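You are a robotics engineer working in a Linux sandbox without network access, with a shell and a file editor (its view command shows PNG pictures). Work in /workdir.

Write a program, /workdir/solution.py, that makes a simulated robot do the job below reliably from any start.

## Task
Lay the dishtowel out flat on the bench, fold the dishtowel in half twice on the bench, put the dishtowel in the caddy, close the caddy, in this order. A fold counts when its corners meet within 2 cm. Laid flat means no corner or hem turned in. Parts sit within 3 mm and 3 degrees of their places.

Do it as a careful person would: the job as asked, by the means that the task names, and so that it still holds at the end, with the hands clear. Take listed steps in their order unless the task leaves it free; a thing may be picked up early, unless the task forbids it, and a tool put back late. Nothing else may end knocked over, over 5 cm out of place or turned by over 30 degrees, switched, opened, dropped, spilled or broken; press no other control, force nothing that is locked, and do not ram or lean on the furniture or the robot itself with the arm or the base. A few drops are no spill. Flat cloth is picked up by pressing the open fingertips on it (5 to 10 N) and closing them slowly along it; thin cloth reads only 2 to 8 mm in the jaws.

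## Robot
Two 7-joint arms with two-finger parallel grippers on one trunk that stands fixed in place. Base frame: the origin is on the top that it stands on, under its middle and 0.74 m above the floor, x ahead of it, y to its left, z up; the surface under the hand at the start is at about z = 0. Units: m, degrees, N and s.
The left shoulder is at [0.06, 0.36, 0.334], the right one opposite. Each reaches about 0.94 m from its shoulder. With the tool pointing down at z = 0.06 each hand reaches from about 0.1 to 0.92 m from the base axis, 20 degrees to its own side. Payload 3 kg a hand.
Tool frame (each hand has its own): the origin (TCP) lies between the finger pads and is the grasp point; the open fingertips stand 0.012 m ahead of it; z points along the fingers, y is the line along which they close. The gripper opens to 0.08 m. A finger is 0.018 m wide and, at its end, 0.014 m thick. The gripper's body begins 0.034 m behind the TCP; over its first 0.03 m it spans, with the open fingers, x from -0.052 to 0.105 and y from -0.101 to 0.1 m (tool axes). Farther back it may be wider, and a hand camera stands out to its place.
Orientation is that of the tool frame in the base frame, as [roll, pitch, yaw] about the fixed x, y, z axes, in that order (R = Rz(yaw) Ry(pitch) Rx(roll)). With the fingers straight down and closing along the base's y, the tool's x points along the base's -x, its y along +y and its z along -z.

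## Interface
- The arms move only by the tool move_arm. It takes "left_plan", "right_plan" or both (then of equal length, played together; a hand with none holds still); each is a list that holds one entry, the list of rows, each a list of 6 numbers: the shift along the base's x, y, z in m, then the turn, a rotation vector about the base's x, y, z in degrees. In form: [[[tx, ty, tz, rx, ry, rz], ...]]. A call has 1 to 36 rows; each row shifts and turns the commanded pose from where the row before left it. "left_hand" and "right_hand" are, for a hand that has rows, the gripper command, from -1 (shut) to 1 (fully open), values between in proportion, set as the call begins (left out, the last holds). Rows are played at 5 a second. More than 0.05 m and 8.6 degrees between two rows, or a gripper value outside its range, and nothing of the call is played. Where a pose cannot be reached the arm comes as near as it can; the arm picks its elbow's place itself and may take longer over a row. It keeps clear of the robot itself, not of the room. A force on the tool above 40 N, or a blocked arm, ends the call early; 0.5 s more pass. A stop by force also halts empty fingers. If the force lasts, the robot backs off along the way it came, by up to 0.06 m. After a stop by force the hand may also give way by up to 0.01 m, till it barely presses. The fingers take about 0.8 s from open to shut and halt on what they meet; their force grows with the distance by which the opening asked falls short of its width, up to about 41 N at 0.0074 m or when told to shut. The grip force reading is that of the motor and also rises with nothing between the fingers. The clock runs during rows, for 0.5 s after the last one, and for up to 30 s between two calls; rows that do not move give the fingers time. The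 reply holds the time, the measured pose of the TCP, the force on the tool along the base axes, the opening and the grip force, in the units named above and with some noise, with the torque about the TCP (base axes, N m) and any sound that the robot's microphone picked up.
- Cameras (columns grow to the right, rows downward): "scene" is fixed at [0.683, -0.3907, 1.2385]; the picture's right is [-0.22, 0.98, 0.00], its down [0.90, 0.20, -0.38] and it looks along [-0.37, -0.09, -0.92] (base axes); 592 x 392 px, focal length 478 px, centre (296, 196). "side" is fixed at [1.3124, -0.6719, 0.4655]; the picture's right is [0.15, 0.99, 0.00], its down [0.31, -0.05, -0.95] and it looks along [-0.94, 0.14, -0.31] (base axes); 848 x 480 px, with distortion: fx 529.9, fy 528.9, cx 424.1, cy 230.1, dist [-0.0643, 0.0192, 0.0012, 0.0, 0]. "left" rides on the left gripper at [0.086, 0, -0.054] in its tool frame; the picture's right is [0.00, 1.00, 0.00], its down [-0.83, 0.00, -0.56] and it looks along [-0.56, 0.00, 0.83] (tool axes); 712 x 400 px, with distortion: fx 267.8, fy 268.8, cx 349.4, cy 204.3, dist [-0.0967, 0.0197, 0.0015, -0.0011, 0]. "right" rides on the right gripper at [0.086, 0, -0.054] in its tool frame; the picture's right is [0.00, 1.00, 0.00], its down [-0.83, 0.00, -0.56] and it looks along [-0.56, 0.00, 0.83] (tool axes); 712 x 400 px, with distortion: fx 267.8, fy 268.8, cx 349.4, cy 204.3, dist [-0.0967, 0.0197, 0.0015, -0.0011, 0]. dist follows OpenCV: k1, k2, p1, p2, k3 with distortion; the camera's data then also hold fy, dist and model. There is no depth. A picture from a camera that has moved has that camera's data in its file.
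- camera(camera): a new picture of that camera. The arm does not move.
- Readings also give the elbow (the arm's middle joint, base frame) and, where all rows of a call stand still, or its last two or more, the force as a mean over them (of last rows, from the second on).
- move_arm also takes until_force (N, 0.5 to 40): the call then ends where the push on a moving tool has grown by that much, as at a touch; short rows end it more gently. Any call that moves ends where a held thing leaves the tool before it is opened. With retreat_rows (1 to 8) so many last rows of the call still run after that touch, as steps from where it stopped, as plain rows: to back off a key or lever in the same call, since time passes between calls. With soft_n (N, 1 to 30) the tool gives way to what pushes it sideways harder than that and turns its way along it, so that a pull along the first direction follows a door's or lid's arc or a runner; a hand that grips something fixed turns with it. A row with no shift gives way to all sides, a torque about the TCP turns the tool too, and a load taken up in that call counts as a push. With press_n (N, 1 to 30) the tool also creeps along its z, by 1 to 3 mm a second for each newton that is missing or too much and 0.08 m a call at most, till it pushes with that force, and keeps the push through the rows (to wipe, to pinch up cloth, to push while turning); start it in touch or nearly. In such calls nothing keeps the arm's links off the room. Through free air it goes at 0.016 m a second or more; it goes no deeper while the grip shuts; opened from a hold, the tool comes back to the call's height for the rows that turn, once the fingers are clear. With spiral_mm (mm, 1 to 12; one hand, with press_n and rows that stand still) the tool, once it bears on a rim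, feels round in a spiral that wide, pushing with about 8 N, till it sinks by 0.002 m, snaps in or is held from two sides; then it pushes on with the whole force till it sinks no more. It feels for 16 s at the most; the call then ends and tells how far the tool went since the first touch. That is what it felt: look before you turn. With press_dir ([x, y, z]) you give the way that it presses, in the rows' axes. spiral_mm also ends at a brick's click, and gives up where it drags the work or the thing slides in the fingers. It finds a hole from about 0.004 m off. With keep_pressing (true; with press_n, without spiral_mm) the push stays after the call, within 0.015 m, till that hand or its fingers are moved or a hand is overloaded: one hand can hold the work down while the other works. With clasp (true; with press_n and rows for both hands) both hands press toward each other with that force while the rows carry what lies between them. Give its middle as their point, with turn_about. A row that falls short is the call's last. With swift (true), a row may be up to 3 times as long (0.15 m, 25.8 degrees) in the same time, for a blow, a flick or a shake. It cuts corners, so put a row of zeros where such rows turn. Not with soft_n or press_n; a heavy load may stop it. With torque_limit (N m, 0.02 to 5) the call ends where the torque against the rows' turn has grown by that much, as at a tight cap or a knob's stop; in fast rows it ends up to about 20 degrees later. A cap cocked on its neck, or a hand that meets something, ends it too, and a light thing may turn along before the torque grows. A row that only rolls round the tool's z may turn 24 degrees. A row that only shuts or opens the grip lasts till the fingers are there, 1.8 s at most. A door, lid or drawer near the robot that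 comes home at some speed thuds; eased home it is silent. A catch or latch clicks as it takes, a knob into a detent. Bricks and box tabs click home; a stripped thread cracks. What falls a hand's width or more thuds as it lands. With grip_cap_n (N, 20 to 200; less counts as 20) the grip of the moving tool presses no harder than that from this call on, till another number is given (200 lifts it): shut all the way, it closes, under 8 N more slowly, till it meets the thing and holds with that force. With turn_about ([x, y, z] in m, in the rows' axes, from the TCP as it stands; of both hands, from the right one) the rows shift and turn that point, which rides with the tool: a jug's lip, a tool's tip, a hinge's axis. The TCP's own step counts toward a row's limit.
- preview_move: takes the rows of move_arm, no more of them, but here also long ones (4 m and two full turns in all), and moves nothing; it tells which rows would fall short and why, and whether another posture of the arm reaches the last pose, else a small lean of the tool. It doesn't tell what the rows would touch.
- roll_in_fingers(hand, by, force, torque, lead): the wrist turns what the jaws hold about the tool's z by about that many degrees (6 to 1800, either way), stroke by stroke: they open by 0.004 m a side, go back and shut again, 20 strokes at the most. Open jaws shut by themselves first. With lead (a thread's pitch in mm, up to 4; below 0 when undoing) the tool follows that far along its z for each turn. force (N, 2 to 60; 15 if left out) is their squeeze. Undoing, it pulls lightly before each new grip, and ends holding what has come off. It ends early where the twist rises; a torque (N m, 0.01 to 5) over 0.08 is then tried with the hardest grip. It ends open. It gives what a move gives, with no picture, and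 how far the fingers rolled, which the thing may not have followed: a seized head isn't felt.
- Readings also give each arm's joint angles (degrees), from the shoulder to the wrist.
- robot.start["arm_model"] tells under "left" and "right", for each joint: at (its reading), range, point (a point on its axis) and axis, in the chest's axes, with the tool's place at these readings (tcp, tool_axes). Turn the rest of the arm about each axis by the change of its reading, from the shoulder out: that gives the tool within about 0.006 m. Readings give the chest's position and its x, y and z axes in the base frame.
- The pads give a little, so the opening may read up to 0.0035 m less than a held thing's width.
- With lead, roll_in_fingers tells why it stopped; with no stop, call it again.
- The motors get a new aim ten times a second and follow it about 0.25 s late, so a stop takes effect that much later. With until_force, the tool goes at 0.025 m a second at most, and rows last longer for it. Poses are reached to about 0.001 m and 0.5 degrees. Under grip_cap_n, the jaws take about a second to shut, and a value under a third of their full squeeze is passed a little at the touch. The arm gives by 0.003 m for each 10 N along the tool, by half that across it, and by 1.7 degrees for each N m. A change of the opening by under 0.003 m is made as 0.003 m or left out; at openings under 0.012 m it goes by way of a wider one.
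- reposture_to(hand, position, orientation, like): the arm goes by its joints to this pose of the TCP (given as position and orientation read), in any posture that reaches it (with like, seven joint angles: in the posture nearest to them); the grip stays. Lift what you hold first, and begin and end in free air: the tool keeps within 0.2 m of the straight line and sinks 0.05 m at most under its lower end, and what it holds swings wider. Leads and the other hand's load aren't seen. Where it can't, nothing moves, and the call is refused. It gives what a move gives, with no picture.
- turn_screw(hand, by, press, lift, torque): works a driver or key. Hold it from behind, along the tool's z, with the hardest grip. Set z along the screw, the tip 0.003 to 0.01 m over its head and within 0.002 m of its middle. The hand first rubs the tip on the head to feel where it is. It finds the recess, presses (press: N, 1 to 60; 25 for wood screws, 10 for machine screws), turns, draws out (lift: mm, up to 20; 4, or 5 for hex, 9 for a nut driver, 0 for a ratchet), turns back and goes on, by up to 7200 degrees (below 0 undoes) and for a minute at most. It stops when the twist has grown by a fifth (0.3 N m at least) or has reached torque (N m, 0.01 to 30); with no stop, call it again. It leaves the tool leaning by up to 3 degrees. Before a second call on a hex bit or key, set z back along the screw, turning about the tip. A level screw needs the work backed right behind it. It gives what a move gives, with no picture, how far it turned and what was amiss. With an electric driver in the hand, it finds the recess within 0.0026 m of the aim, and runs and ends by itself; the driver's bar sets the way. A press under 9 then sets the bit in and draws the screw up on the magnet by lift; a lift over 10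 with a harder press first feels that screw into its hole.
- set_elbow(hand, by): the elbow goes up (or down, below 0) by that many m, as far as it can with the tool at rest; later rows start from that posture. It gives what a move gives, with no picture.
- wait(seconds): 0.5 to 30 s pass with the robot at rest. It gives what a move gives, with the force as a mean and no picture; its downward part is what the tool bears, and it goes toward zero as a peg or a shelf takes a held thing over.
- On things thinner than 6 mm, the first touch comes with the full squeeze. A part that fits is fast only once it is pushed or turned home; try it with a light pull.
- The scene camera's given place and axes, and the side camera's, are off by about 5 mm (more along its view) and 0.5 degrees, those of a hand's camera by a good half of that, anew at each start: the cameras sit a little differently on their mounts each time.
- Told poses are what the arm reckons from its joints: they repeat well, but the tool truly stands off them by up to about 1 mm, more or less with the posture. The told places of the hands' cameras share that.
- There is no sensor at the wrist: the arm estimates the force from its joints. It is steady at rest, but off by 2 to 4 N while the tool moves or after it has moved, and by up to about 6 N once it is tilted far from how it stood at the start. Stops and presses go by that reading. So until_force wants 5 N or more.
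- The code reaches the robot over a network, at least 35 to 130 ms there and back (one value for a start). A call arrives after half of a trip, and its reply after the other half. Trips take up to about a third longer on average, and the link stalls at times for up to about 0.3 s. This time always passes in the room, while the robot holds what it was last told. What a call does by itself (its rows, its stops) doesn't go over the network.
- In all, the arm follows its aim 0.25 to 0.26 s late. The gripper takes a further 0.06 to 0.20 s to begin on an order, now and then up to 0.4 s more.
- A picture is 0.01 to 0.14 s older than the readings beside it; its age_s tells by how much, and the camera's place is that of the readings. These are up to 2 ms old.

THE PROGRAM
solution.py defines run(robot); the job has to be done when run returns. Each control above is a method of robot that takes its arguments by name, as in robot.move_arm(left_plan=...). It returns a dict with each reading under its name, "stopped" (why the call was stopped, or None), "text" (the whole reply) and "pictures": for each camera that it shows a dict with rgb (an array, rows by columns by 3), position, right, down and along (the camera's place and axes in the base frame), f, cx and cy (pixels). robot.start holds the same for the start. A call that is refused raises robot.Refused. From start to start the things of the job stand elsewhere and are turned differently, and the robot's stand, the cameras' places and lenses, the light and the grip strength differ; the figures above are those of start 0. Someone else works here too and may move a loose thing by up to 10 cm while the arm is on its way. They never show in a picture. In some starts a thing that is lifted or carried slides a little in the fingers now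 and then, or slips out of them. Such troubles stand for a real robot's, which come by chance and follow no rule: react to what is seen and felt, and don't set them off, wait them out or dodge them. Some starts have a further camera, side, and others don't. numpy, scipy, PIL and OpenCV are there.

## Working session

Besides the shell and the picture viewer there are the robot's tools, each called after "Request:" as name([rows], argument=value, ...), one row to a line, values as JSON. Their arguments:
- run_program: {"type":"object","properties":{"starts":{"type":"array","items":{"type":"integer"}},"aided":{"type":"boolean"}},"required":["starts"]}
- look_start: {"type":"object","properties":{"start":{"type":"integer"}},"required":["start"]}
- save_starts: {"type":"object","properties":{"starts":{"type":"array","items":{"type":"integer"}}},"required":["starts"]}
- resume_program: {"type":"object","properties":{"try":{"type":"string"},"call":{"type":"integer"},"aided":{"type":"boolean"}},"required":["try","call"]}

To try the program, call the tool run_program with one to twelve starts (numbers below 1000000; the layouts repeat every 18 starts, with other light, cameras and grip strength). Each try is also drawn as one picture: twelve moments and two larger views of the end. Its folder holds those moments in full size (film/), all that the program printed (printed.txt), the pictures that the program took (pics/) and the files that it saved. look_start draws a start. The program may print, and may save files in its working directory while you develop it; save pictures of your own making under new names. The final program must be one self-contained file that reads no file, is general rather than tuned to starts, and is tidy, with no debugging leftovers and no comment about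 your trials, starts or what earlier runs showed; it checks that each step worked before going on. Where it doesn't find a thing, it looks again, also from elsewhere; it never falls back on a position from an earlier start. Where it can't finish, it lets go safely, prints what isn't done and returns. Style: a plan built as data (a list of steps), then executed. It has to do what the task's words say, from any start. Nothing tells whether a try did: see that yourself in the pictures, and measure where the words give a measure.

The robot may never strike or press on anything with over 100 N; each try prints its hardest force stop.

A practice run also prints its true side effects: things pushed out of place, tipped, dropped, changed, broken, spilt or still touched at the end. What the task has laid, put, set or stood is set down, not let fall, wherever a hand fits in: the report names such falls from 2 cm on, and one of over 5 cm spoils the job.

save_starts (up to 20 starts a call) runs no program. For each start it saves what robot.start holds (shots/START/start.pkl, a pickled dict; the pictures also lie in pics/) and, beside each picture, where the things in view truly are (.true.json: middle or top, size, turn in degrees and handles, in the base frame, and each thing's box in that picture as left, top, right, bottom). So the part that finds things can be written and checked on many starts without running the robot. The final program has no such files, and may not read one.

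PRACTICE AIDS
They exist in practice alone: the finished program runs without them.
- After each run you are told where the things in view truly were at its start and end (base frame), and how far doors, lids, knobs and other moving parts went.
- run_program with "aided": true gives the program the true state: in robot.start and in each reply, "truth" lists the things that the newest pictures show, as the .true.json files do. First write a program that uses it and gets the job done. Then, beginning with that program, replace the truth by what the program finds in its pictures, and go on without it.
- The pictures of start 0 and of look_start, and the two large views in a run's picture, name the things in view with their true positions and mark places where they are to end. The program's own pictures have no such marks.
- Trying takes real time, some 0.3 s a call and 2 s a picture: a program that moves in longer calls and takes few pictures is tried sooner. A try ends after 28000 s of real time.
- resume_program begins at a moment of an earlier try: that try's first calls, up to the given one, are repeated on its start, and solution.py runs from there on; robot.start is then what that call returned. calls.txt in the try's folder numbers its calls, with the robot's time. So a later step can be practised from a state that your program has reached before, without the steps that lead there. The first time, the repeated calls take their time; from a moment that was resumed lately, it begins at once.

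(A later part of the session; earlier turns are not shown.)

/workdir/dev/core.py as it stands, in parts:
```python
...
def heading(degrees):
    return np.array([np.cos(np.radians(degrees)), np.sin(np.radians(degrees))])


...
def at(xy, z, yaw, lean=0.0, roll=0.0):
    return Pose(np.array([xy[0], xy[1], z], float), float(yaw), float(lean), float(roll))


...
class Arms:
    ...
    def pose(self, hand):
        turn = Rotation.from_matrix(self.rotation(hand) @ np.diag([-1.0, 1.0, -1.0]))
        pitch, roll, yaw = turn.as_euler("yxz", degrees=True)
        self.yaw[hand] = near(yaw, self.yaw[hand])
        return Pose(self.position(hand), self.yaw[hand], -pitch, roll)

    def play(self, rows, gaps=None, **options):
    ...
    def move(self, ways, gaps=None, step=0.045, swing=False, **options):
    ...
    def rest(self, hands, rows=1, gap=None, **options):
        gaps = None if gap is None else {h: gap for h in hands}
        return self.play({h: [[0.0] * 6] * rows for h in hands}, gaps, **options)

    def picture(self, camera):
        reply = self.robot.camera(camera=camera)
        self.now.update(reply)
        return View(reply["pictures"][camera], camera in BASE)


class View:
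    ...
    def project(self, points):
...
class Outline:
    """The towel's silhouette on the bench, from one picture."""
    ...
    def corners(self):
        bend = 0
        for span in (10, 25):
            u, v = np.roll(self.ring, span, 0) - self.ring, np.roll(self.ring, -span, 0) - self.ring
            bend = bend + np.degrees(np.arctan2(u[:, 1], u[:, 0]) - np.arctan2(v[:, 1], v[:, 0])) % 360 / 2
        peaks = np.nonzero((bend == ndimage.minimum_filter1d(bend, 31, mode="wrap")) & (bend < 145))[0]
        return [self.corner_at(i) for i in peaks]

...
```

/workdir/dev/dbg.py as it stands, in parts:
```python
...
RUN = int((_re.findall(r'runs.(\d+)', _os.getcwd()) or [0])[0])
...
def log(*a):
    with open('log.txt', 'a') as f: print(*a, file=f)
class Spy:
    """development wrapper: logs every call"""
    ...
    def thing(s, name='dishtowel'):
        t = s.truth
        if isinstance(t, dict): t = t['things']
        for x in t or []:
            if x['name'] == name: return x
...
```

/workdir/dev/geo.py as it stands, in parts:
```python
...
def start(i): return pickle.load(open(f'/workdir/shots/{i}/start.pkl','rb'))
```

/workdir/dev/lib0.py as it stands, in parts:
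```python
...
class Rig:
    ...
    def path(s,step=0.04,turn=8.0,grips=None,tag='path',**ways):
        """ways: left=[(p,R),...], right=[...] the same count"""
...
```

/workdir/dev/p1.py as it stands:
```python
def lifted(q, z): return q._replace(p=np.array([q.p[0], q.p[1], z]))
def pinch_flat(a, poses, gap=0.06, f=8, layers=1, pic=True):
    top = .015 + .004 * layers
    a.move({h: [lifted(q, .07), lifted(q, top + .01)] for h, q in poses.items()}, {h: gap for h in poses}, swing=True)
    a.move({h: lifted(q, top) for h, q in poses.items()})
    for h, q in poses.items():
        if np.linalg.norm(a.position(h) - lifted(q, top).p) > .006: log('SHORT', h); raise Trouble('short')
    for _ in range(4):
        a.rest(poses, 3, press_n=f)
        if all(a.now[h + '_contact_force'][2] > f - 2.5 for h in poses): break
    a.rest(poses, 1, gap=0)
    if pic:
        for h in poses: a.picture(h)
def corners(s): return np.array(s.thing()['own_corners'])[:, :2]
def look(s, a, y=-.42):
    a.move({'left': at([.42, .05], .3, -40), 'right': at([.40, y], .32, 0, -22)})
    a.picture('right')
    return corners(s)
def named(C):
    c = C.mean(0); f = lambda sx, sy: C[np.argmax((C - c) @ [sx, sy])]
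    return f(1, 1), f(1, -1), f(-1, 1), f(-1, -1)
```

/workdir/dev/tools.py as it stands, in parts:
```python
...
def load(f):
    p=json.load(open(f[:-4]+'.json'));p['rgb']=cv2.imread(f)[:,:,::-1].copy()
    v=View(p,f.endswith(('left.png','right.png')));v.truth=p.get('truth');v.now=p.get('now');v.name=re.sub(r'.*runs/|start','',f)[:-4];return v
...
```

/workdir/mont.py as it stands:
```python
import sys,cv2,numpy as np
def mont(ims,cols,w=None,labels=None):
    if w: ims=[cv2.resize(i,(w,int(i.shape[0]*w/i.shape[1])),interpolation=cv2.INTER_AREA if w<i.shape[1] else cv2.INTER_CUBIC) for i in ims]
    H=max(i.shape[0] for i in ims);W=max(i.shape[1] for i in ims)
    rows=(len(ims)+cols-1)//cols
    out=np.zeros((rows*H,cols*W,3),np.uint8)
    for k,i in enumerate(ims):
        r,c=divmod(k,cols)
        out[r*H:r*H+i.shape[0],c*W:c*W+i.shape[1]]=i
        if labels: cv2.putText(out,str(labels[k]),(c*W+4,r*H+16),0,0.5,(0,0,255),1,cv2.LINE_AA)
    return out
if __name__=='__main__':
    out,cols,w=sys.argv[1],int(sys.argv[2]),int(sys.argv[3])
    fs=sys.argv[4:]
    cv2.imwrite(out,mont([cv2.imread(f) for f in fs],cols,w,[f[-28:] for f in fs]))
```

Request:
resume_program(try="runs/019_start12", call=119, aided=true)

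```text
start 12: the program ran to its end; ended at 231 s after 27 calls; force stops 0; side effects: none; picture: runs/025_start12/film.png
truly, at the start (base frame, m): dishtowel middle [0.055, -0.812, 0.019], its own corners [[0.084, -0.898, 0.003], [0.165, -0.741, 0.003], [-0.03, -0.714, 0.003], [-0.026, -0.953, 0.003]], 32% lying open; bench top [0.152, -0.335, 0.0], turned 90.0 degrees; towel box top [0.342, -0.04, 0.004], turned 90.0 degrees; caddy lid middle [0.388, -0.76, 0.018], turned 90.0 degrees; caddy middle [0.342, -0.04, 0.028], turned 90.0 degrees
truly, at the end (base frame, m): dishtowel middle [0.388, -0.506, 0.013], its own corners [[0.451, -0.421, 0.003], [0.439, -0.413, 0.02], [0.439, -0.383, 0.007], [0.459, -0.402, 0.003]], 26% lying open; bench top [0.152, -0.335, 0.0], turned 90.0 degrees; towel box top [0.342, -0.04, 0.004], turned 90.0 degrees; caddy lid middle [0.388, -0.76, 0.018], turned 90.0 degrees; caddy middle [0.342, -0.04, 0.028], turned 90.0 degrees
```

Request:
resume_program(try="runs/019_start12", call=119, aided=true)

```text
start 12: the program ran to its end; ended at 233 s after 27 calls; force stops 0; side effects: none; picture: runs/026_start12/film.png
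truly, at the start (base frame, m): dishtowel middle [0.055, -0.812, 0.019], its own corners [[0.084, -0.898, 0.003], [0.165, -0.741, 0.003], [-0.03, -0.714, 0.003], [-0.026, -0.953, 0.003]], 32% lying open; bench top [0.152, -0.335, 0.0], turned 90.0 degrees; towel box top [0.342, -0.04, 0.004], turned 90.0 degrees; caddy lid middle [0.388, -0.76, 0.018], turned 90.0 degrees; caddy middle [0.342, -0.04, 0.028], turned 90.0 degrees
truly, at the end (base frame, m): dishtowel middle [0.389, -0.373, 0.013], its own corners [[0.455, -0.265, 0.003], [0.447, -0.285, 0.021], [0.442, -0.254, 0.016], [0.459, -0.279, 0.009]], 26% lying open; bench top [0.152, -0.335, 0.0], turned 90.0 degrees; towel box top [0.342, -0.04, 0.004], turned 90.0 degrees; caddy lid middle [0.388, -0.76, 0.018], turned 90.0 degrees; caddy middle [0.342, -0.04, 0.028], turned 90.0 degrees
```

```bash
cd /workdir; for r in 024 025 026; do echo $r; ./lg ${r}_start12 130 | grep  -B2 SPREAD | grep -v 'pic\|--\|0.2\] '; done; python3 -c "
import sys;sys.path.insert(0,'dev')
from tools import *
V=[load(f) for r in ('024','025','026') for f in sorted(glob.glob(f'runs/{r}_start12/v*.png'))[1:]]
cv2.imwrite('m1.png',mont([cv2.convertScaleAbs(v.rgb[110:330,280:580,::-1] if 'side' in v.name else v.rgb[20:260,200:527,::-1],alpha=1.3) for v in V],6,300,[v.name for v in V]))"
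```

```text
024
before SPREAD 28 x [-2  6  0 -4] y [ -3 -10  17  -6] z [ 3  7 13 19]
[8 t=207.6] R[0.389,-0.219,0.238] F-1.1 g7.0/36 j-26  
leg SPREAD 34 x [-1 11 -5 -6] y [-15 -12   9  18] z [ 7 24 22 59]
[10 t=211.3] R[0.39,-0.46,0.028] F0.9 g7.0/36 j-57  
leg SPREAD 32 x [ 0 14 -6 -7] y [  6   3  12 -20] z [ 3  7 18 21]
before SPREAD 32 x [ 1 14 -7 -8] y [  6   3  12 -20] z [ 3  7 18 20]
[20 t=226.1] R[0.39,-0.219,0.239] F-0.1 g8.5/43 j-120  
leg SPREAD 71 x [-22   9   7   7] y [-41  -3  18  24] z [ 3 27 40 79]
[22 t=229.7] R[0.39,-0.46,0.028] F1.6 g8.5/43 j-65  
leg SPREAD 75 x [-25  21   2   3] y [-39  20  26  -6] z [ 3  3 17 30]
[26 t=233.6] R[0.42,-0.421,0.201] F-1.8 g49.5/0 j-98  
after SPREAD 76 x [-25  21   2   3] y [-40  20  26  -6] z [ 3  3 16 31]
025
[2 t=197.4] R[0.421,-0.421,0.199] F0.6 g50.3/0 j-51  
before SPREAD 28 x [-2  6  0 -4] y [ -3 -10  17  -6] z [ 3  7 13 19]
[8 t=208.3] R[0.389,-0.22,0.238] F-0.7 g12.0/41 j-26  
leg SPREAD 31 x [-1  9 -2 -6] y [-17  -6  10  14] z [47 61 49 87]
[10 t=212.1] R[0.39,-0.46,0.029] F2.3 g12.0/41 j-54  
leg SPREAD 43 x [  5  13  -7 -10] y [-19   4  22  -8] z [ 3  3  8 20]
before SPREAD 43 x [ 4 12 -8 -9] y [-18   3  23  -7] z [ 3  3  7 19]
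[20 t=224.9] R[0.389,-0.505,0.088] F-0.9 g13.0/44 j-73  
leg SPREAD 41 x [ 4 13 -8 -9] y [-17   1  22  -6] z [ 3  3  5 19]
[22 t=226.5] R[0.39,-0.564,0.028] F1.0 g13.0/44 j-53  
leg SPREAD 40 x [ 4 12 -9 -8] y [-16   2  22  -8] z [ 3  3  6 20]
after SPREAD 40 x [ 4 12 -8 -8] y [-16   3  22  -8] z [ 3  3  7 20]
026
before SPREAD 28 x [-2  6  0 -4] y [ -3 -10  17  -6] z [ 3  7 13 19]
[8 t=207.5] R[0.42,-0.22,0.238] F-1.4 g12.7/44 j-28  
leg SPREAD 30 x [ 2  4  2 -7] y [-11  -7   0  18] z [58 77 59 98]
[10 t=211.2] R[0.42,-0.46,0.028] F0.9 g12.5/44 j-45  
leg SPREAD 37 x [ 5  5 -5 -6] y [  2  -6  21 -16] z [ 3  9 12 21]
[14 t=215.5] R[0.419,-0.42,0.201] F-0.1 g49.5/0 j-55  
before SPREAD 36 x [ 5  6 -6 -5] y [  2  -7  20 -16] z [ 3  9 10 21]
[20 t=225.2] R[0.388,-0.219,0.238] F0.0 g7.5/44 j-18  
leg SPREAD 31 x [ 1  7 -4 -4] y [-10 -14   9  15] z [16 39 30 67]
[22 t=228.8] R[0.391,-0.461,0.029] F1.4 g7.5/44 j-48  
leg SPREAD 31 x [ 4  8 -9 -4] y [  6  -9  17 -14] z [ 3  9 15 21]
[26 t=233.2] R[0.42,-0.42,0.201] F0.8 g50.5/0 j-47  
after SPREAD 31 x [ 4  8 -9 -4] y [  6  -8  17 -14] z [ 3  9 16 21]
```

View /workdir/m1.png

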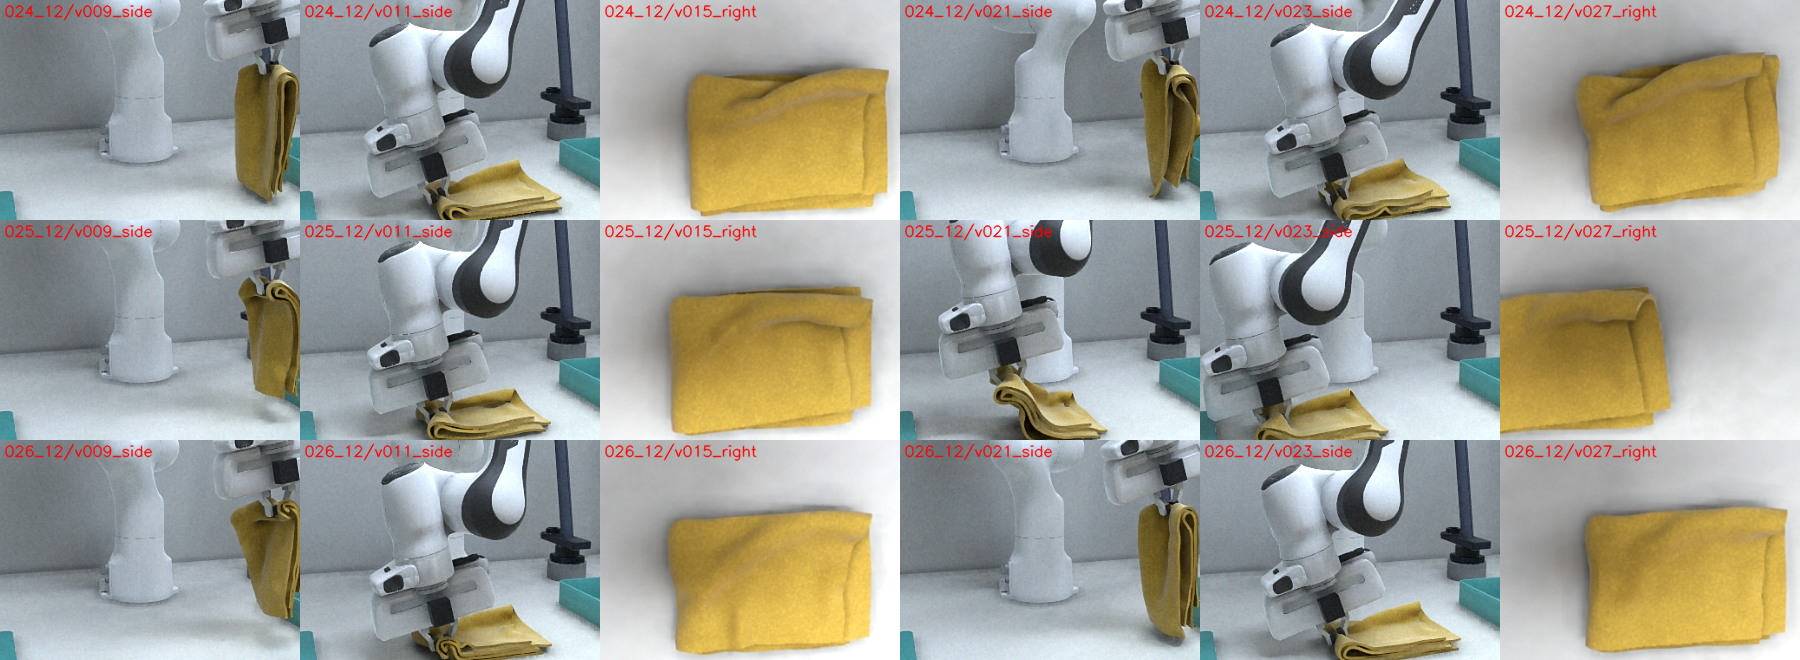

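```bash
cd /workdir; cat > dev/e9.py <<'EOF'
def spread(s, tag=''):
    C = np.array(s.thing()['own_corners'])[[1, 2, 3, 0]]
    D = ((C - C.mean(0)) * 1000).round().astype(int)
    log(tag, 'SPREAD %.0f' % (1000 * np.linalg.norm(C[:, None, :2] - C[:, :2], axis=2).max()), 'x', D[:, 0], 'y', D[:, 1], 'z', (C[:, 2] * 1000).astype(int), C.mean(0).round(3))
def run(robot):
    s = Spy(robot); a = Arms(s); a.yaw['left'] = -40
    a.move({'left': at([.42, .35], .3, -40)})
    q = at([.37, -.42], 0, 0)
    a.move({'right': [lifted(q, .07), lifted(q, .023)]}, {'right': .08})
    a.rest(['right'], 4, press_n=6)
    a.play({'right': [[.01, -.005, 0, 0, 0, 0]] * 6}, press_n=6)
    a.move({'right': [lifted(a.pose('right'), .06), at([.42, -.42], .2, 0, -22)]})
    a.picture('right'); C = corners(s); log(C)
    gap, roll = .055, -6
    y0 = C[:, 1].max(); x = .425
    take = gap - .006
    q = at([x, y0 + .003 - gap / 2], 0, 0, 0, roll)
    a.move({'right': [lifted(q, .07), lifted(q, .03)]}, {'right': gap})
    a.move({'right': lifted(q, .02)})
    a.rest(['right'], 5, press_n=8)
    a.rest(['right'], 1, gap=0)
    a.picture('right'); C = corners(s); log(C)
    y1 = C[:, 1].min(); m = y1 + .205; h = .2 - take
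    a.move({'right': [at([x, m + .09], .08, 0), at([x, m], h + .015, 0)]}, step=.03)
    a.picture('side'); log(corners(s))
    a.move({'right': [at([x, m - .08], .09, 0, 0, 8), at([x, y1 + take + .008], .042, 0, 0, 12)]}, step=.03)
    a.picture('side'); a.picture('right')
    a.rest(['right'], 1, gap=.05)
    a.move({'right': [at([x, y1 + take - .015], .06, 0), at([x, y1 + take - .035], .1, 0), at([.45, -.52], .2, 0, -22)]})
    a.picture('side'); a.picture('right'); spread(s)
EOF
cat dev/core.py dev/dbg.py dev/p1.py dev/e9.py > solution.py
```

```text
(no output)
```

Request:
resume_program(try="runs/014_start12", call=102, aided=true)

```text
start 12: the program ran to its end; ended at 199 s after 20 calls; force stops 0; side effects: none; picture: runs/027_start12/film.png
truly, at the start (base frame, m): dishtowel middle [0.055, -0.812, 0.019], its own corners [[0.084, -0.898, 0.003], [0.165, -0.741, 0.003], [-0.03, -0.714, 0.003], [-0.026, -0.953, 0.003]], 32% lying open; bench top [0.152, -0.335, 0.0], turned 90.0 degrees; towel box top [0.342, -0.04, 0.004], turned 90.0 degrees; caddy lid middle [0.388, -0.76, 0.018], turned 90.0 degrees; caddy middle [0.342, -0.04, 0.028], turned 90.0 degrees
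truly, at the end (base frame, m): dishtowel middle [0.412, -0.528, 0.012], its own corners [[0.469, -0.615, 0.027], [0.471, -0.633, 0.003], [0.481, -0.639, 0.008], [0.478, -0.63, 0.016]], 27% lying open; bench top [0.152, -0.335, 0.0], turned 90.0 degrees; towel box top [0.342, -0.04, 0.004], turned 90.0 degrees; caddy lid middle [0.388, -0.76, 0.018], turned 90.0 degrees
```

```bash
cd /workdir; ./lg 027_start12 140 | grep -v pic; python3 -c "
import sys;sys.path.insert(0,'dev')
from tools import *
V=[load(f) for r in ('027',) for f in sorted(glob.glob(f'runs/{r}_start12/v*.png'))]
cv2.imwrite('m1.png',mont([cv2.convertScaleAbs(v.rgb[130:330,200:556,::-1] if 'side' in v.name else v.rgb[:,:,::-1],alpha=1.3) for v in V],4,420,[v.name for v in V]))"
```

```text
[1 t=175.4] L[0.42,0.35,0.299] F-0.6 g60.2/0 j19  
[2 t=177.8] R[0.371,-0.421,0.023] F-0.2 g79.8/0 j-1 
[3 t=179.2] R[0.371,-0.421,0.02] F5.6 T[-0.13,0.05] g79.8/0 j-4 press_n=6 
[4 t=181.0] R[0.43,-0.45,0.019] F6.1 T[-0.13,0.03] g79.8/0 j10 press_n=6 
[5 t=182.6] R[0.42,-0.421,0.199] F0.7 g79.8/0 j36  
[[ 0.467 -0.233]
 [ 0.461 -0.649]
 [ 0.47  -0.655]
 [ 0.476 -0.24 ]]
[7 t=184.7] R[0.425,-0.257,0.03] F-0.9 g54.8/0 j28 
[8 t=185.5] R[0.425,-0.258,0.02] F0.4 g54.8/0 j26  
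[9 t=187.2] R[0.426,-0.258,0.016] F8.2 T[0.04,0.03] g54.8/0 j25 press_n=8 
[10 t=189.0] R[0.426,-0.258,0.019] F13.4 g7.7/43 j25 
[[ 0.454 -0.231]
 [ 0.471 -0.633]
 [ 0.481 -0.639]
 [ 0.472 -0.24 ]]
[12 t=191.6] R[0.424,-0.434,0.161] F-1.2 g6.0/35 j54  
[[ 0.453 -0.407]
 [ 0.471 -0.633]
 [ 0.481 -0.639]
 [ 0.476 -0.428]]
[14 t=194.6] R[0.426,-0.582,0.042] F0.3 g6.0/35 j34  
[17 t=196.2] R[0.426,-0.582,0.041] F0.4 g49.8/0 j35 
[18 t=198.4] R[0.45,-0.52,0.2] F-0.7 g49.8/0 j36  
 SPREAD 27 x [-4  6  3 -6] y [ -4 -10  -1  14] z [ 3  8 16 27] [ 0.475 -0.629  0.014]
```

View /workdir/m1.png

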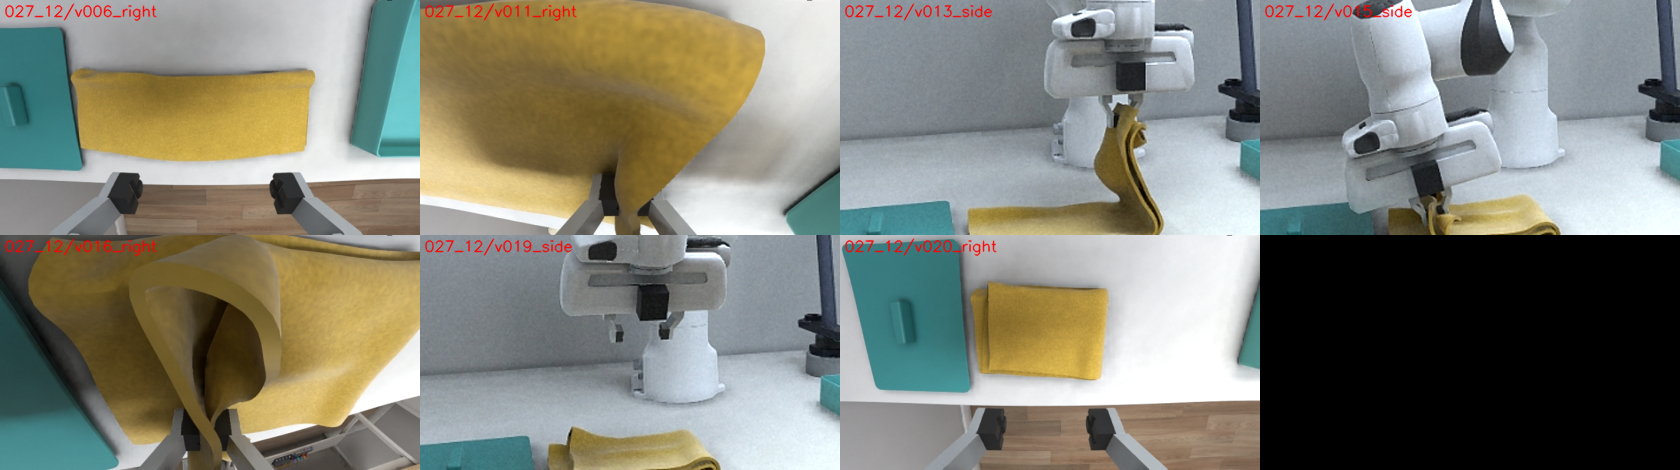

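```bash
cd /workdir; cat > dev/e10.py <<'EOF'
def spread(s, tag=''):
    C = np.array(s.thing()['own_corners'])[[1, 2, 3, 0]]
    D = ((C - C.mean(0)) * 1000).round().astype(int)
    log(tag, 'SPREAD %.0f' % (1000 * np.linalg.norm(C[:, None, :2] - C[:, :2], axis=2).max()), 'x', D[:, 0], 'y', D[:, 1], 'z', (C[:, 2] * 1000).astype(int), C.mean(0).round(3))
def run(robot):
    s = Spy(robot); a = Arms(s); a.yaw['left'] = -40
    o = Outline(a.picture('right')); spread(s, 'before')
    gap, roll = .06, -12
    y0 = np.percentile(o.ring[:, 1], 90) - .003; x = o.centre[0]
    q = at([x, y0 + .003 - gap / 2], 0, 0, 0, roll)
    a.move({'right': [lifted(q, .07), lifted(q, .035)]}, {'right': gap})
    a.move({'right': lifted(q, .025)})
    a.rest(['right'], 6, press_n=8)
    a.rest(['right'], 1, gap=0)
    legs = [[(.41, -.36, .05, 0), (.41, -.24, .105, 0), (.41, -.12, .105, 0)],
            [(.42, -.04, .10, 0), (.42, .02, .10, 10)],
            [(.40, .045, .10, 30), (.36, .03, .10, 55)],
            [(.32, -.01, .09, 80), (.29, -.04, .06, 90), (.275, -.045, .035, 90)]]
    for leg in legs:
        a.move({'right': [at([x, y], z, yaw, 0, roll) for x, y, z, yaw in leg]}, step=.02)
        a.picture('side'); spread(s, 'leg'); a.picture('scene')
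    a.rest(['right'], 1, gap=.04)
    a.move({'right': [lifted(a.pose('right'), .1), at([.342, -.02], .22, 90, -22)]})
    a.picture('right'); spread(s)
EOF
cat dev/core.py dev/dbg.py dev/p1.py dev/e10.py > solution.py
```

```text
(no output)
```

Request:
resume_program(try="runs/027_start12", call=122, aided=true)

```text
start 12: the program ran to its end; ended at 227 s after 20 calls; force stops 0; side effects: none; picture: runs/028_start12/film.png
truly, at the start (base frame, m): dishtowel middle [0.055, -0.812, 0.019], its own corners [[0.084, -0.898, 0.003], [0.165, -0.741, 0.003], [-0.03, -0.714, 0.003], [-0.026, -0.953, 0.003]], 32% lying open; bench top [0.152, -0.335, 0.0], turned 90.0 degrees; towel box top [0.342, -0.04, 0.004], turned 90.0 degrees; caddy lid middle [0.388, -0.76, 0.018], turned 90.0 degrees; caddy middle [0.342, -0.04, 0.028], turned 90.0 degrees
truly, at the end (base frame, m): dishtowel middle [0.333, -0.035, 0.024], its own corners [[0.42, 0.006, 0.024], [0.45, -0.011, 0.007], [0.451, -0.005, 0.013], [0.435, 0.002, 0.02]], 20% lying open; bench top [0.152, -0.335, 0.0], turned 90.0 degrees; towel box top [0.342, -0.04, 0.004], turned 90.0 degrees; caddy lid middle [0.388, -0.76, 0.018], turned 90.0 degrees; caddy middle [0.342, -0.04, 0.028], turned 90.0 degrees
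```

```bash
cd /workdir; ./lg 028_start12 140 | grep -v pic; python3 -c "
import sys;sys.path.insert(0,'dev')
from tools import *
V=[load(f) for r in ('028',) for f in sorted(glob.glob(f'runs/{r}_start12/v*.png'))[1:]]
I=[cv2.convertScaleAbs(v.rgb[150:330,400:720,::-1] if 'side' in v.name else v.rgb[:,:,::-1],alpha=1.3) for v in V if 'scene' not in v.name]
I.append(load('runs/027_start12/v019_side.png').rgb[270:345,270:403,::-1])
cv2.imwrite('m1.png',mont(I,3,560))"
```

```text
before SPREAD 27 x [-4  6  3 -6] y [ -4 -10  -1  14] z [ 3  8 16 27] [ 0.475 -0.629  0.014]
[2 t=200.8] R[0.413,-0.446,0.034] F0.4 g59.7/0 j20 
[3 t=201.6] R[0.412,-0.447,0.026] F0.5 g59.7/0 j18  
[4 t=203.4] R[0.412,-0.448,0.021] F7.4 T[0.05,0.01] g59.5/0 j18 press_n=8 
[5 t=205.9] R[0.412,-0.449,0.022] F9.3 g13.0/39 j17 
[6 t=210.6] R[0.409,-0.12,0.102] F-2.0 g12.0/36 j49  
leg SPREAD 29 x [-3  7  3 -7] y [ -5 -10   1  15] z [ 3  8 16 24] [ 0.479 -0.252  0.013]
[9 t=213.1] R[0.42,0.02,0.101] F-1.7 g12.0/35 j46  
leg SPREAD 19 x [ 7 -2 -3 -3] y [-6 -6  1 11] z [36 53 54 58] [ 0.446 -0.128  0.05 ]
[12 t=215.6] R[0.36,0.03,0.1] F-0.5 g11.5/34 j53  
leg SPREAD 27 x [ 4  3 -3 -5] y [-10  -9   4  15] z [34 51 54 56] [ 0.462 -0.062  0.049]
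[15 t=218.3] R[0.275,-0.044,0.036] F4.9 g11.5/33 j48  
leg SPREAD 37 x [ 13  13  -5 -22] y [-8 -1  4  6] z [ 7 12 19 25] [ 0.437 -0.005  0.016]
[18 t=224.7] R[0.275,-0.044,0.036] F0.1 g40.3/0 j48 
[19 t=226.7] R[0.342,-0.02,0.219] F-0.9 g40.5/0 j86  
 SPREAD 34 x [ 11  12  -4 -19] y [-9 -3  4  8] z [ 7 13 20 24] [ 0.439 -0.002  0.016]
```

View /workdir/m1.png

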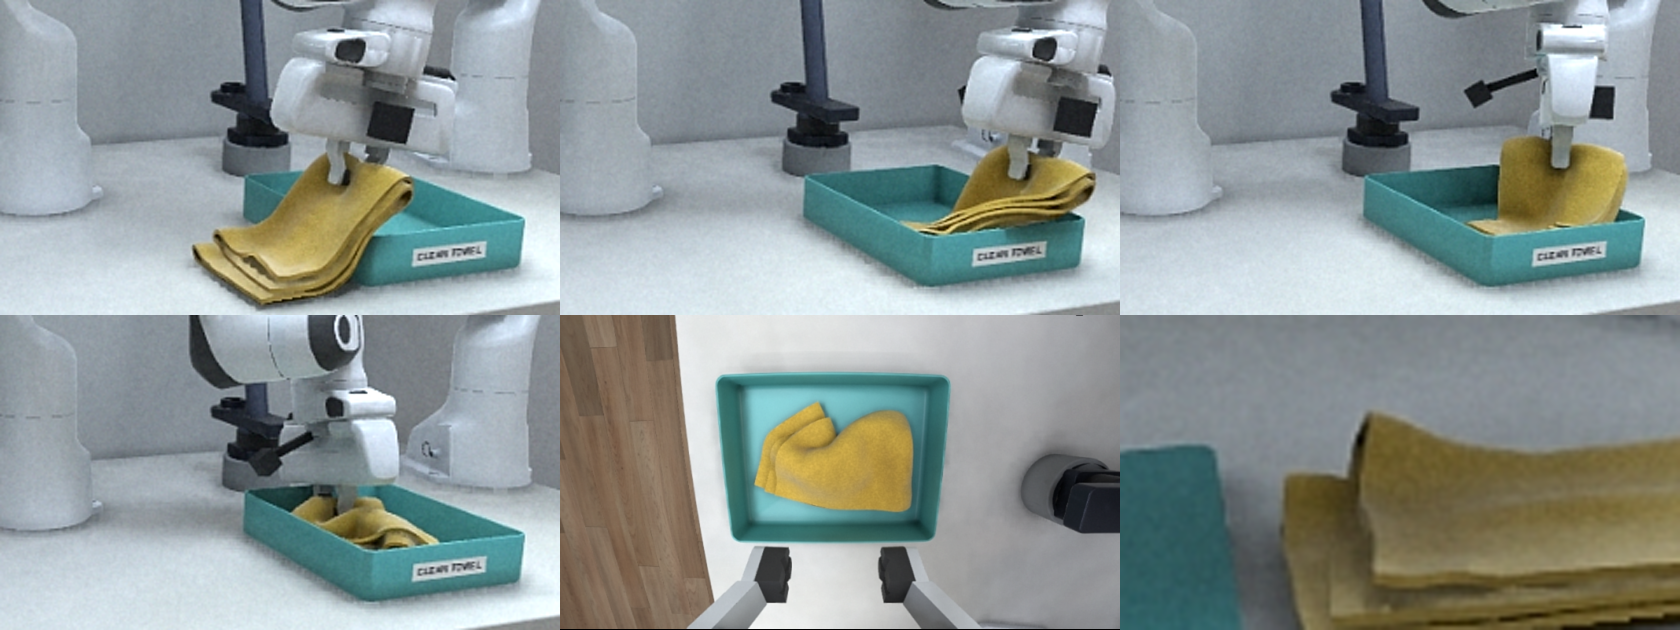

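```bash
cd /workdir; python3 -c "
import sys;sys.path.insert(0,'dev')
from tools import *
import pickle
I=[]
for s in range(18):
    S=pickle.load(open(f'shots/{s}/start.pkl','rb'))
    if 'side' not in S['pictures']: continue
    v=View(S['pictures']['side']);T=json.load(open(glob.glob(f'shots/{s}/pics/*side.true.json')[0]))
    t=[x for x in T['things'] if x['name']=='caddy lid']
    if not t: continue
    u=v.project(np.array([t[0]['centre']]))[0].astype(int)
    print(s,v.origin.round(2),t[0]['centre'],t[0]['yaw'],u)
    im=v.rgb[max(u[1]-45,0):u[1]+55,max(u[0]-100,0):u[0]+100,::-1]
    if im.shape[1]==200: I.append(cv2.convertScaleAbs(im,alpha=1.6))
cv2.imwrite('m1.png',mont(I[:6],3,600))"
```

```text
0 [ 1.31 -0.67  0.47] [0.385, -0.894, 0.018] 159.0 [233 309]
1 [ 1.19 -0.47  0.43] [0.391, -0.618, 0.018] 14.0 [247 328]
2 [0.8  0.58 0.37] [0.364, -0.649, 0.018] 167.0 [220 237]
3 [ 1.21 -0.66  0.55] [0.391, -0.8, 0.018] 3.0 [213 325]
4 [0.8  0.53 0.38] [0.376, -0.8, 0.018] 20.0 [232 227]
5 [ 1.11 -0.91  0.51] [0.379, -0.809, 0.018] -177.0 [247 341]
6 [ 1.24 -0.02  0.53] [0.377, -0.786, 0.018] -5.0 [194 273]
7 [0.95 0.38 0.54] [0.38, -0.706, 0.018] 91.0 [190 240]
8 [ 1.16 -0.81  0.57] [0.38, -0.807, 0.018] 6.0 [221 330]
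9 [1.19 0.68 0.4 ] [0.38, -0.883, 0.018] -175.0 [255 245]
10 [1.59 0.74 0.69] [0.404, -0.651, 0.018] -5.0 [288 251]
11 [1.15 0.7  0.45] [0.381, -0.84, 0.018] 18.0 [269 236]
12 [ 1.23 -0.69  0.34] [0.388, -0.76, 0.018] 90.0 [229 325]
13 [1.13 0.04 0.54] [0.352, -0.787, 0.018] -7.0 [200 263]
14 [ 1.15 -0.03  0.62] [0.362, -0.816, 0.018] 173.0 [199 265]
15 [ 1.2  -0.52  0.45] [0.347, -0.703, 0.018] 177.0 [223 325]
16 [ 1.03 -0.91  0.6 ] [0.361, -0.727, 0.018] 7.0 [306 332]
17 [ 1.2  -0.07  0.63] [0.393, -0.824, 0.018] -106.0 [209 273]
```

View /workdir/m1.png

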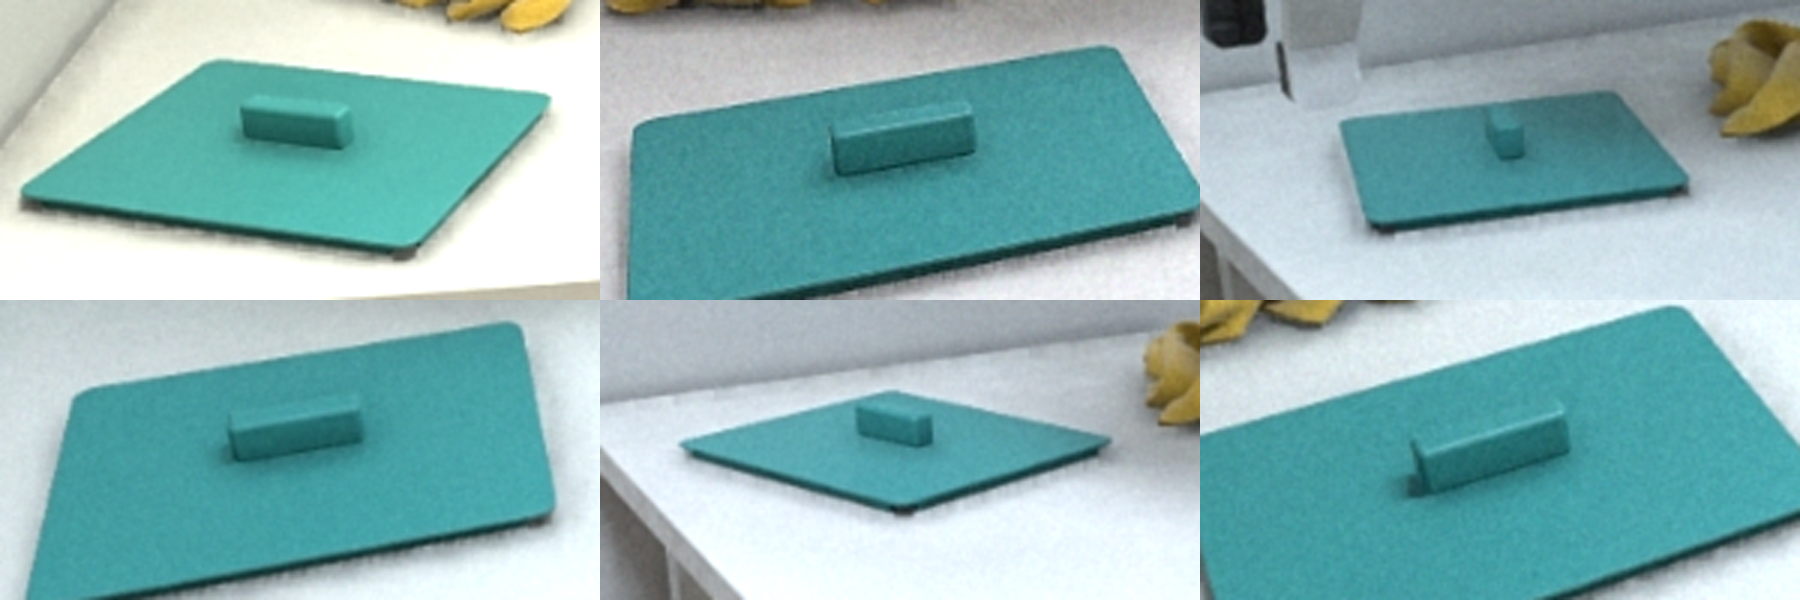

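```bash
cd /workdir; cat > dev/e10.py <<'EOF'
def spread(s, tag=''):
    C = np.array(s.thing()['own_corners'])[[1, 2, 3, 0]]
    D = ((C - C.mean(0)) * 1000).round().astype(int)
    log(tag, 'SPREAD %.0f' % (1000 * np.linalg.norm(C[:, None, :2] - C[:, :2], axis=2).max()), 'x', D[:, 0], 'y', D[:, 1], 'z', (C[:, 2] * 1000).astype(int), C.mean(0).round(3))
def turn(a, c0, a0, c1, a1):
    pose = lambda t, z: at((1 - t) * np.array(c0) + t * np.array(c1) + .0985 * heading(a0 + t * (a1 - a0)), z, a0 + t * (a1 - a0) - 90)
    a.move({'left': [pose(0, .12), pose(0, .048)]}, {'left': .03})
    a.rest(['left'], 1, gap=0)
    a.move({'left': [pose(t, .048) for t in np.linspace(0, 1, 13)[1:]]})
    a.rest(['left'], 1, gap=.03)
    a.move({'left': [pose(1, .12), at([.42, .35], .3, -40)]})
def run(robot):
    s = Spy(robot); a = Arms(s); a.yaw['left'] = -40
    o = Outline(a.picture('right')); spread(s, 'before')
    if RUN == 30: turn(a, [.342, -.04], 90, [.39, -.04], 0)
    gap, roll = .06, -12
    y0 = np.percentile(o.ring[:, 1], 90) - .003; x = o.centre[0]
    q = at([x, y0 + .003 - gap / 2], 0, 0, 0, roll)
    a.move({'right': [lifted(q, .07), lifted(q, .035)]}, {'right': gap})
    a.move({'right': lifted(q, .025)})
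    a.rest(['right'], 6, press_n=8)
    a.rest(['right'], 1, gap=0)
    if RUN == 29:
        legs = [[(.39, -.36, .05, 0), (.38, -.24, .105, 0), (.38, -.10, .11, 0), (.38, .02, .125, 0)],
            [(.36, .015, .14, 35), (.345, -.01, .14, 75), (.335, -.04, .14, 105)],
            [(.305, -.045, .10, 100), (.28, -.045, .06, 92), (.268, -.045, .035, 90)]]
    else:
        legs = [[(.39, -.39, .05, 0), (.39, -.27, .105, 0), (.39, -.13, .105, 0)],
            [(.39, -.06, .085, 0), (.39, .0, .06, 0)], [(.39, .035, .045, 0), (.39, .042, .034, 0)]]
    for leg in legs:
        a.move({'right': [at([x, y], z, yaw, 0, roll * min(1, (z - .02) / .06)) for x, y, z, yaw in leg]}, step=.02)
        a.picture('side'); spread(s, 'leg')
    a.rest(['right'], 1, gap=.04)
    a.move({'right': [lifted(a.pose('right'), .1), at([.342, -.02], .22, 90, -22) if RUN == 29 else at([.41, -.04], .22, 0, -22)]})
    a.picture('right'); spread(s)
    if RUN == 30:
        a.move({'right': at([.42, -.5], .25, 0)})
        turn(a, [.39, -.04], 0, [.342, -.04], 90)
        a.picture('side'); spread(s)
EOF
cat dev/core.py dev/dbg.py dev/p1.py dev/e10.py > solution.py
```

```text
(no output)
```

Request:
resume_program(try="runs/027_start12", call=122, aided=true)

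```text
start 12: the program ran to its end; ended at 223 s after 14 calls; force stops 0; side effects: none; picture: runs/029_start12/film.png
truly, at the start (base frame, m): dishtowel middle [0.055, -0.812, 0.019], its own corners [[0.084, -0.898, 0.003], [0.165, -0.741, 0.003], [-0.03, -0.714, 0.003], [-0.026, -0.953, 0.003]], 32% lying open; bench top [0.152, -0.335, 0.0], turned 90.0 degrees; towel box top [0.342, -0.04, 0.004], turned 90.0 degrees; caddy lid middle [0.388, -0.76, 0.018], turned 90.0 degrees; caddy middle [0.342, -0.04, 0.028], turned 90.0 degrees
truly, at the end (base frame, m): dishtowel middle [0.322, -0.04, 0.023], its own corners [[0.407, 0.014, 0.04], [0.433, -0.025, 0.027], [0.432, -0.012, 0.034], [0.419, 0.0, 0.039]], 19% lying open; bench top [0.152, -0.335, 0.0], turned 90.0 degrees; towel box top [0.342, -0.04, 0.004], turned 90.0 degrees; caddy lid middle [0.388, -0.76, 0.018], turned 90.0 degrees; caddy middle [0.342, -0.04, 0.028], turned 90.0 degrees
```

Request:
resume_program(try="runs/027_start12", call=122, aided=true)

```text
start 12: the program ran to its end; ended at 244 s after 26 calls; force stops 0; side effects: none; picture: runs/030_start12/film.png
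truly, at the start (base frame, m): dishtowel middle [0.055, -0.812, 0.019], its own corners [[0.084, -0.898, 0.003], [0.165, -0.741, 0.003], [-0.03, -0.714, 0.003], [-0.026, -0.953, 0.003]], 32% lying open; bench top [0.152, -0.335, 0.0], turned 90.0 degrees; towel box top [0.342, -0.04, 0.004], turned 90.0 degrees; caddy lid middle [0.388, -0.76, 0.018], turned 90.0 degrees; caddy middle [0.342, -0.04, 0.028], turned 90.0 degrees
truly, at the end (base frame, m): dishtowel middle [0.32, -0.038, 0.016], its own corners [[0.402, 0.025, 0.03], [0.435, 0.024, 0.007], [0.433, 0.031, 0.012], [0.417, 0.029, 0.021]], 26% lying open; bench top [0.152, -0.335, 0.0], turned 90.0 degrees; towel box top [0.341, -0.039, 0.004], turned 90.0 degrees; caddy lid middle [0.388, -0.76, 0.018], turned 90.0 degrees
```

```bash
cd /workdir; for r in 029 030; do ./lg ${r}_start12 140 | grep -v pic; done; python3 -c "
import sys;sys.path.insert(0,'dev')
from tools import *
V=[load(f) for r in ('029','030') for f in sorted(glob.glob(f'runs/{r}_start12/v*.png'))[1:]]
I=[cv2.convertScaleAbs(v.rgb[150:330,400:720,::-1] if 'side' in v.name else v.rgb[:,:,::-1],alpha=1.3) for v in V if 'scene' not in v.name]
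cv2.imwrite('m1.png',mont(I,4,420))"
```

```text
before SPREAD 27 x [-4  6  3 -6] y [ -4 -10  -1  14] z [ 3  8 16 27] [ 0.475 -0.629  0.014]
[2 t=201.6] R[0.411,-0.447,0.034] F-0.7 g59.7/0 j19 
[3 t=202.4] R[0.412,-0.446,0.025] F-0.2 g59.5/0 j18  
[4 t=204.3] R[0.412,-0.447,0.021] F7.2 T[0.27,0.12] g59.2/0 j18 press_n=8 
[5 t=206.7] R[0.413,-0.448,0.022] F10.3 g12.5/40 j17 
[6 t=212.7] R[0.379,0.02,0.121] F0.1 g11.5/36 j51  
leg SPREAD 31 x [-3  4  2 -3] y [-14  -9   5  17] z [ 7 12 20 26] [ 0.451 -0.099  0.016]
[8 t=216.5] R[0.335,-0.04,0.141] F-1.5 g11.0/34 j89  
leg SPREAD 30 x [  5   8  -3 -10] y [-13  -4   3  14] z [ 8 15 24 33] [ 0.44  -0.028  0.02 ]
[10 t=218.9] R[0.268,-0.045,0.036] F4.9 g11.2/34 j51  
leg SPREAD 48 x [ 14   8  -6 -17] y [-19  -4   5  17] z [42 53 53 52] [ 0.413 -0.012  0.05 ]
[12 t=221.2] R[0.268,-0.045,0.037] F1.6 g40.0/0 j51 
[13 t=223.0] R[0.342,-0.02,0.218] F-0.7 g40.3/0 j86  
 SPREAD 47 x [ 10   9  -4 -16] y [-19  -6   6  20] z [27 34 39 40] [ 0.423 -0.006  0.035]
before SPREAD 27 x [-4  6  3 -6] y [ -4 -10  -1  14] z [ 3  8 16 27] [ 0.475 -0.629  0.014]
[2 t=201.9] L[0.342,0.058,0.048] F0.7 g30.2/0 j38 
[3 t=203.2] L[0.342,0.058,0.048] F0.3 g3.0/44 j38 
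[4 t=206.2] L[0.489,-0.04,0.048] F-1.1 g3.0/44 j49  
[5 t=207.5] L[0.489,-0.04,0.048] F-1.0 g30.0/0 j49 
[6 t=210.6] L[0.419,0.35,0.3] F-0.3 g30.0/0 j128  
[7 t=212.4] R[0.413,-0.446,0.035] F0.4 g59.7/0 j20 
[8 t=213.2] R[0.412,-0.446,0.025] F-0.1 g59.7/0 j18  
[9 t=215.0] R[0.411,-0.447,0.021] F6.2 T[0.03,0.15] g59.5/0 j18 press_n=8 
[10 t=217.5] R[0.412,-0.448,0.022] F8.5 g14.0/42 j17 
[11 t=221.9] R[0.39,-0.129,0.102] F-0.9 g12.5/36 j53  
leg SPREAD 27 x [-3  7  3 -6] y [ -5 -10   1  14] z [ 3  8 15 20] [ 0.458 -0.262  0.012]
[13 t=224.3] R[0.389,-0.0,0.059] F-0.7 g12.5/36 j44  
leg SPREAD 25 x [-3  3  2 -2] y [-9 -9  3 16] z [18 29 28 32] [ 0.455 -0.155  0.027]
[15 t=225.8] R[0.39,0.042,0.036] F2.4 g12.5/35 j41  
leg SPREAD 33 x [-3  4  3 -3] y [-13 -11   5  20] z [ 7 12 21 31] [ 0.456 -0.122  0.018]
[17 t=227.0] R[0.39,0.042,0.034] F0.3 g40.5/0 j40 
[18 t=228.8] R[0.41,-0.04,0.22] F-0.8 g40.5/0 j79  
 SPREAD 33 x [-4  3  2 -2] y [-13 -11   5  20] z [ 7 12 21 31] [ 0.457 -0.12   0.018]
[20 t=231.9] R[0.42,-0.5,0.25] F-2.0 g40.5/0 j113  
[21 t=234.9] L[0.489,-0.04,0.048] F0.6 g30.0/0 j48 
[22 t=236.2] L[0.488,-0.04,0.048] F0.4 g3.0/44 j48 
[23 t=239.2] L[0.342,0.059,0.048] F-0.5 g3.0/45 j35  
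[24 t=240.5] L[0.342,0.059,0.048] F-0.5 g30.0/0 j36 
[25 t=243.3] L[0.42,0.349,0.3] F-1.6 g30.0/0 j18  
 SPREAD 33 x [ 13  11  -5 -20] y [-3  4  2 -2] z [ 7 12 21 30] [0.422 0.027 0.018]
```

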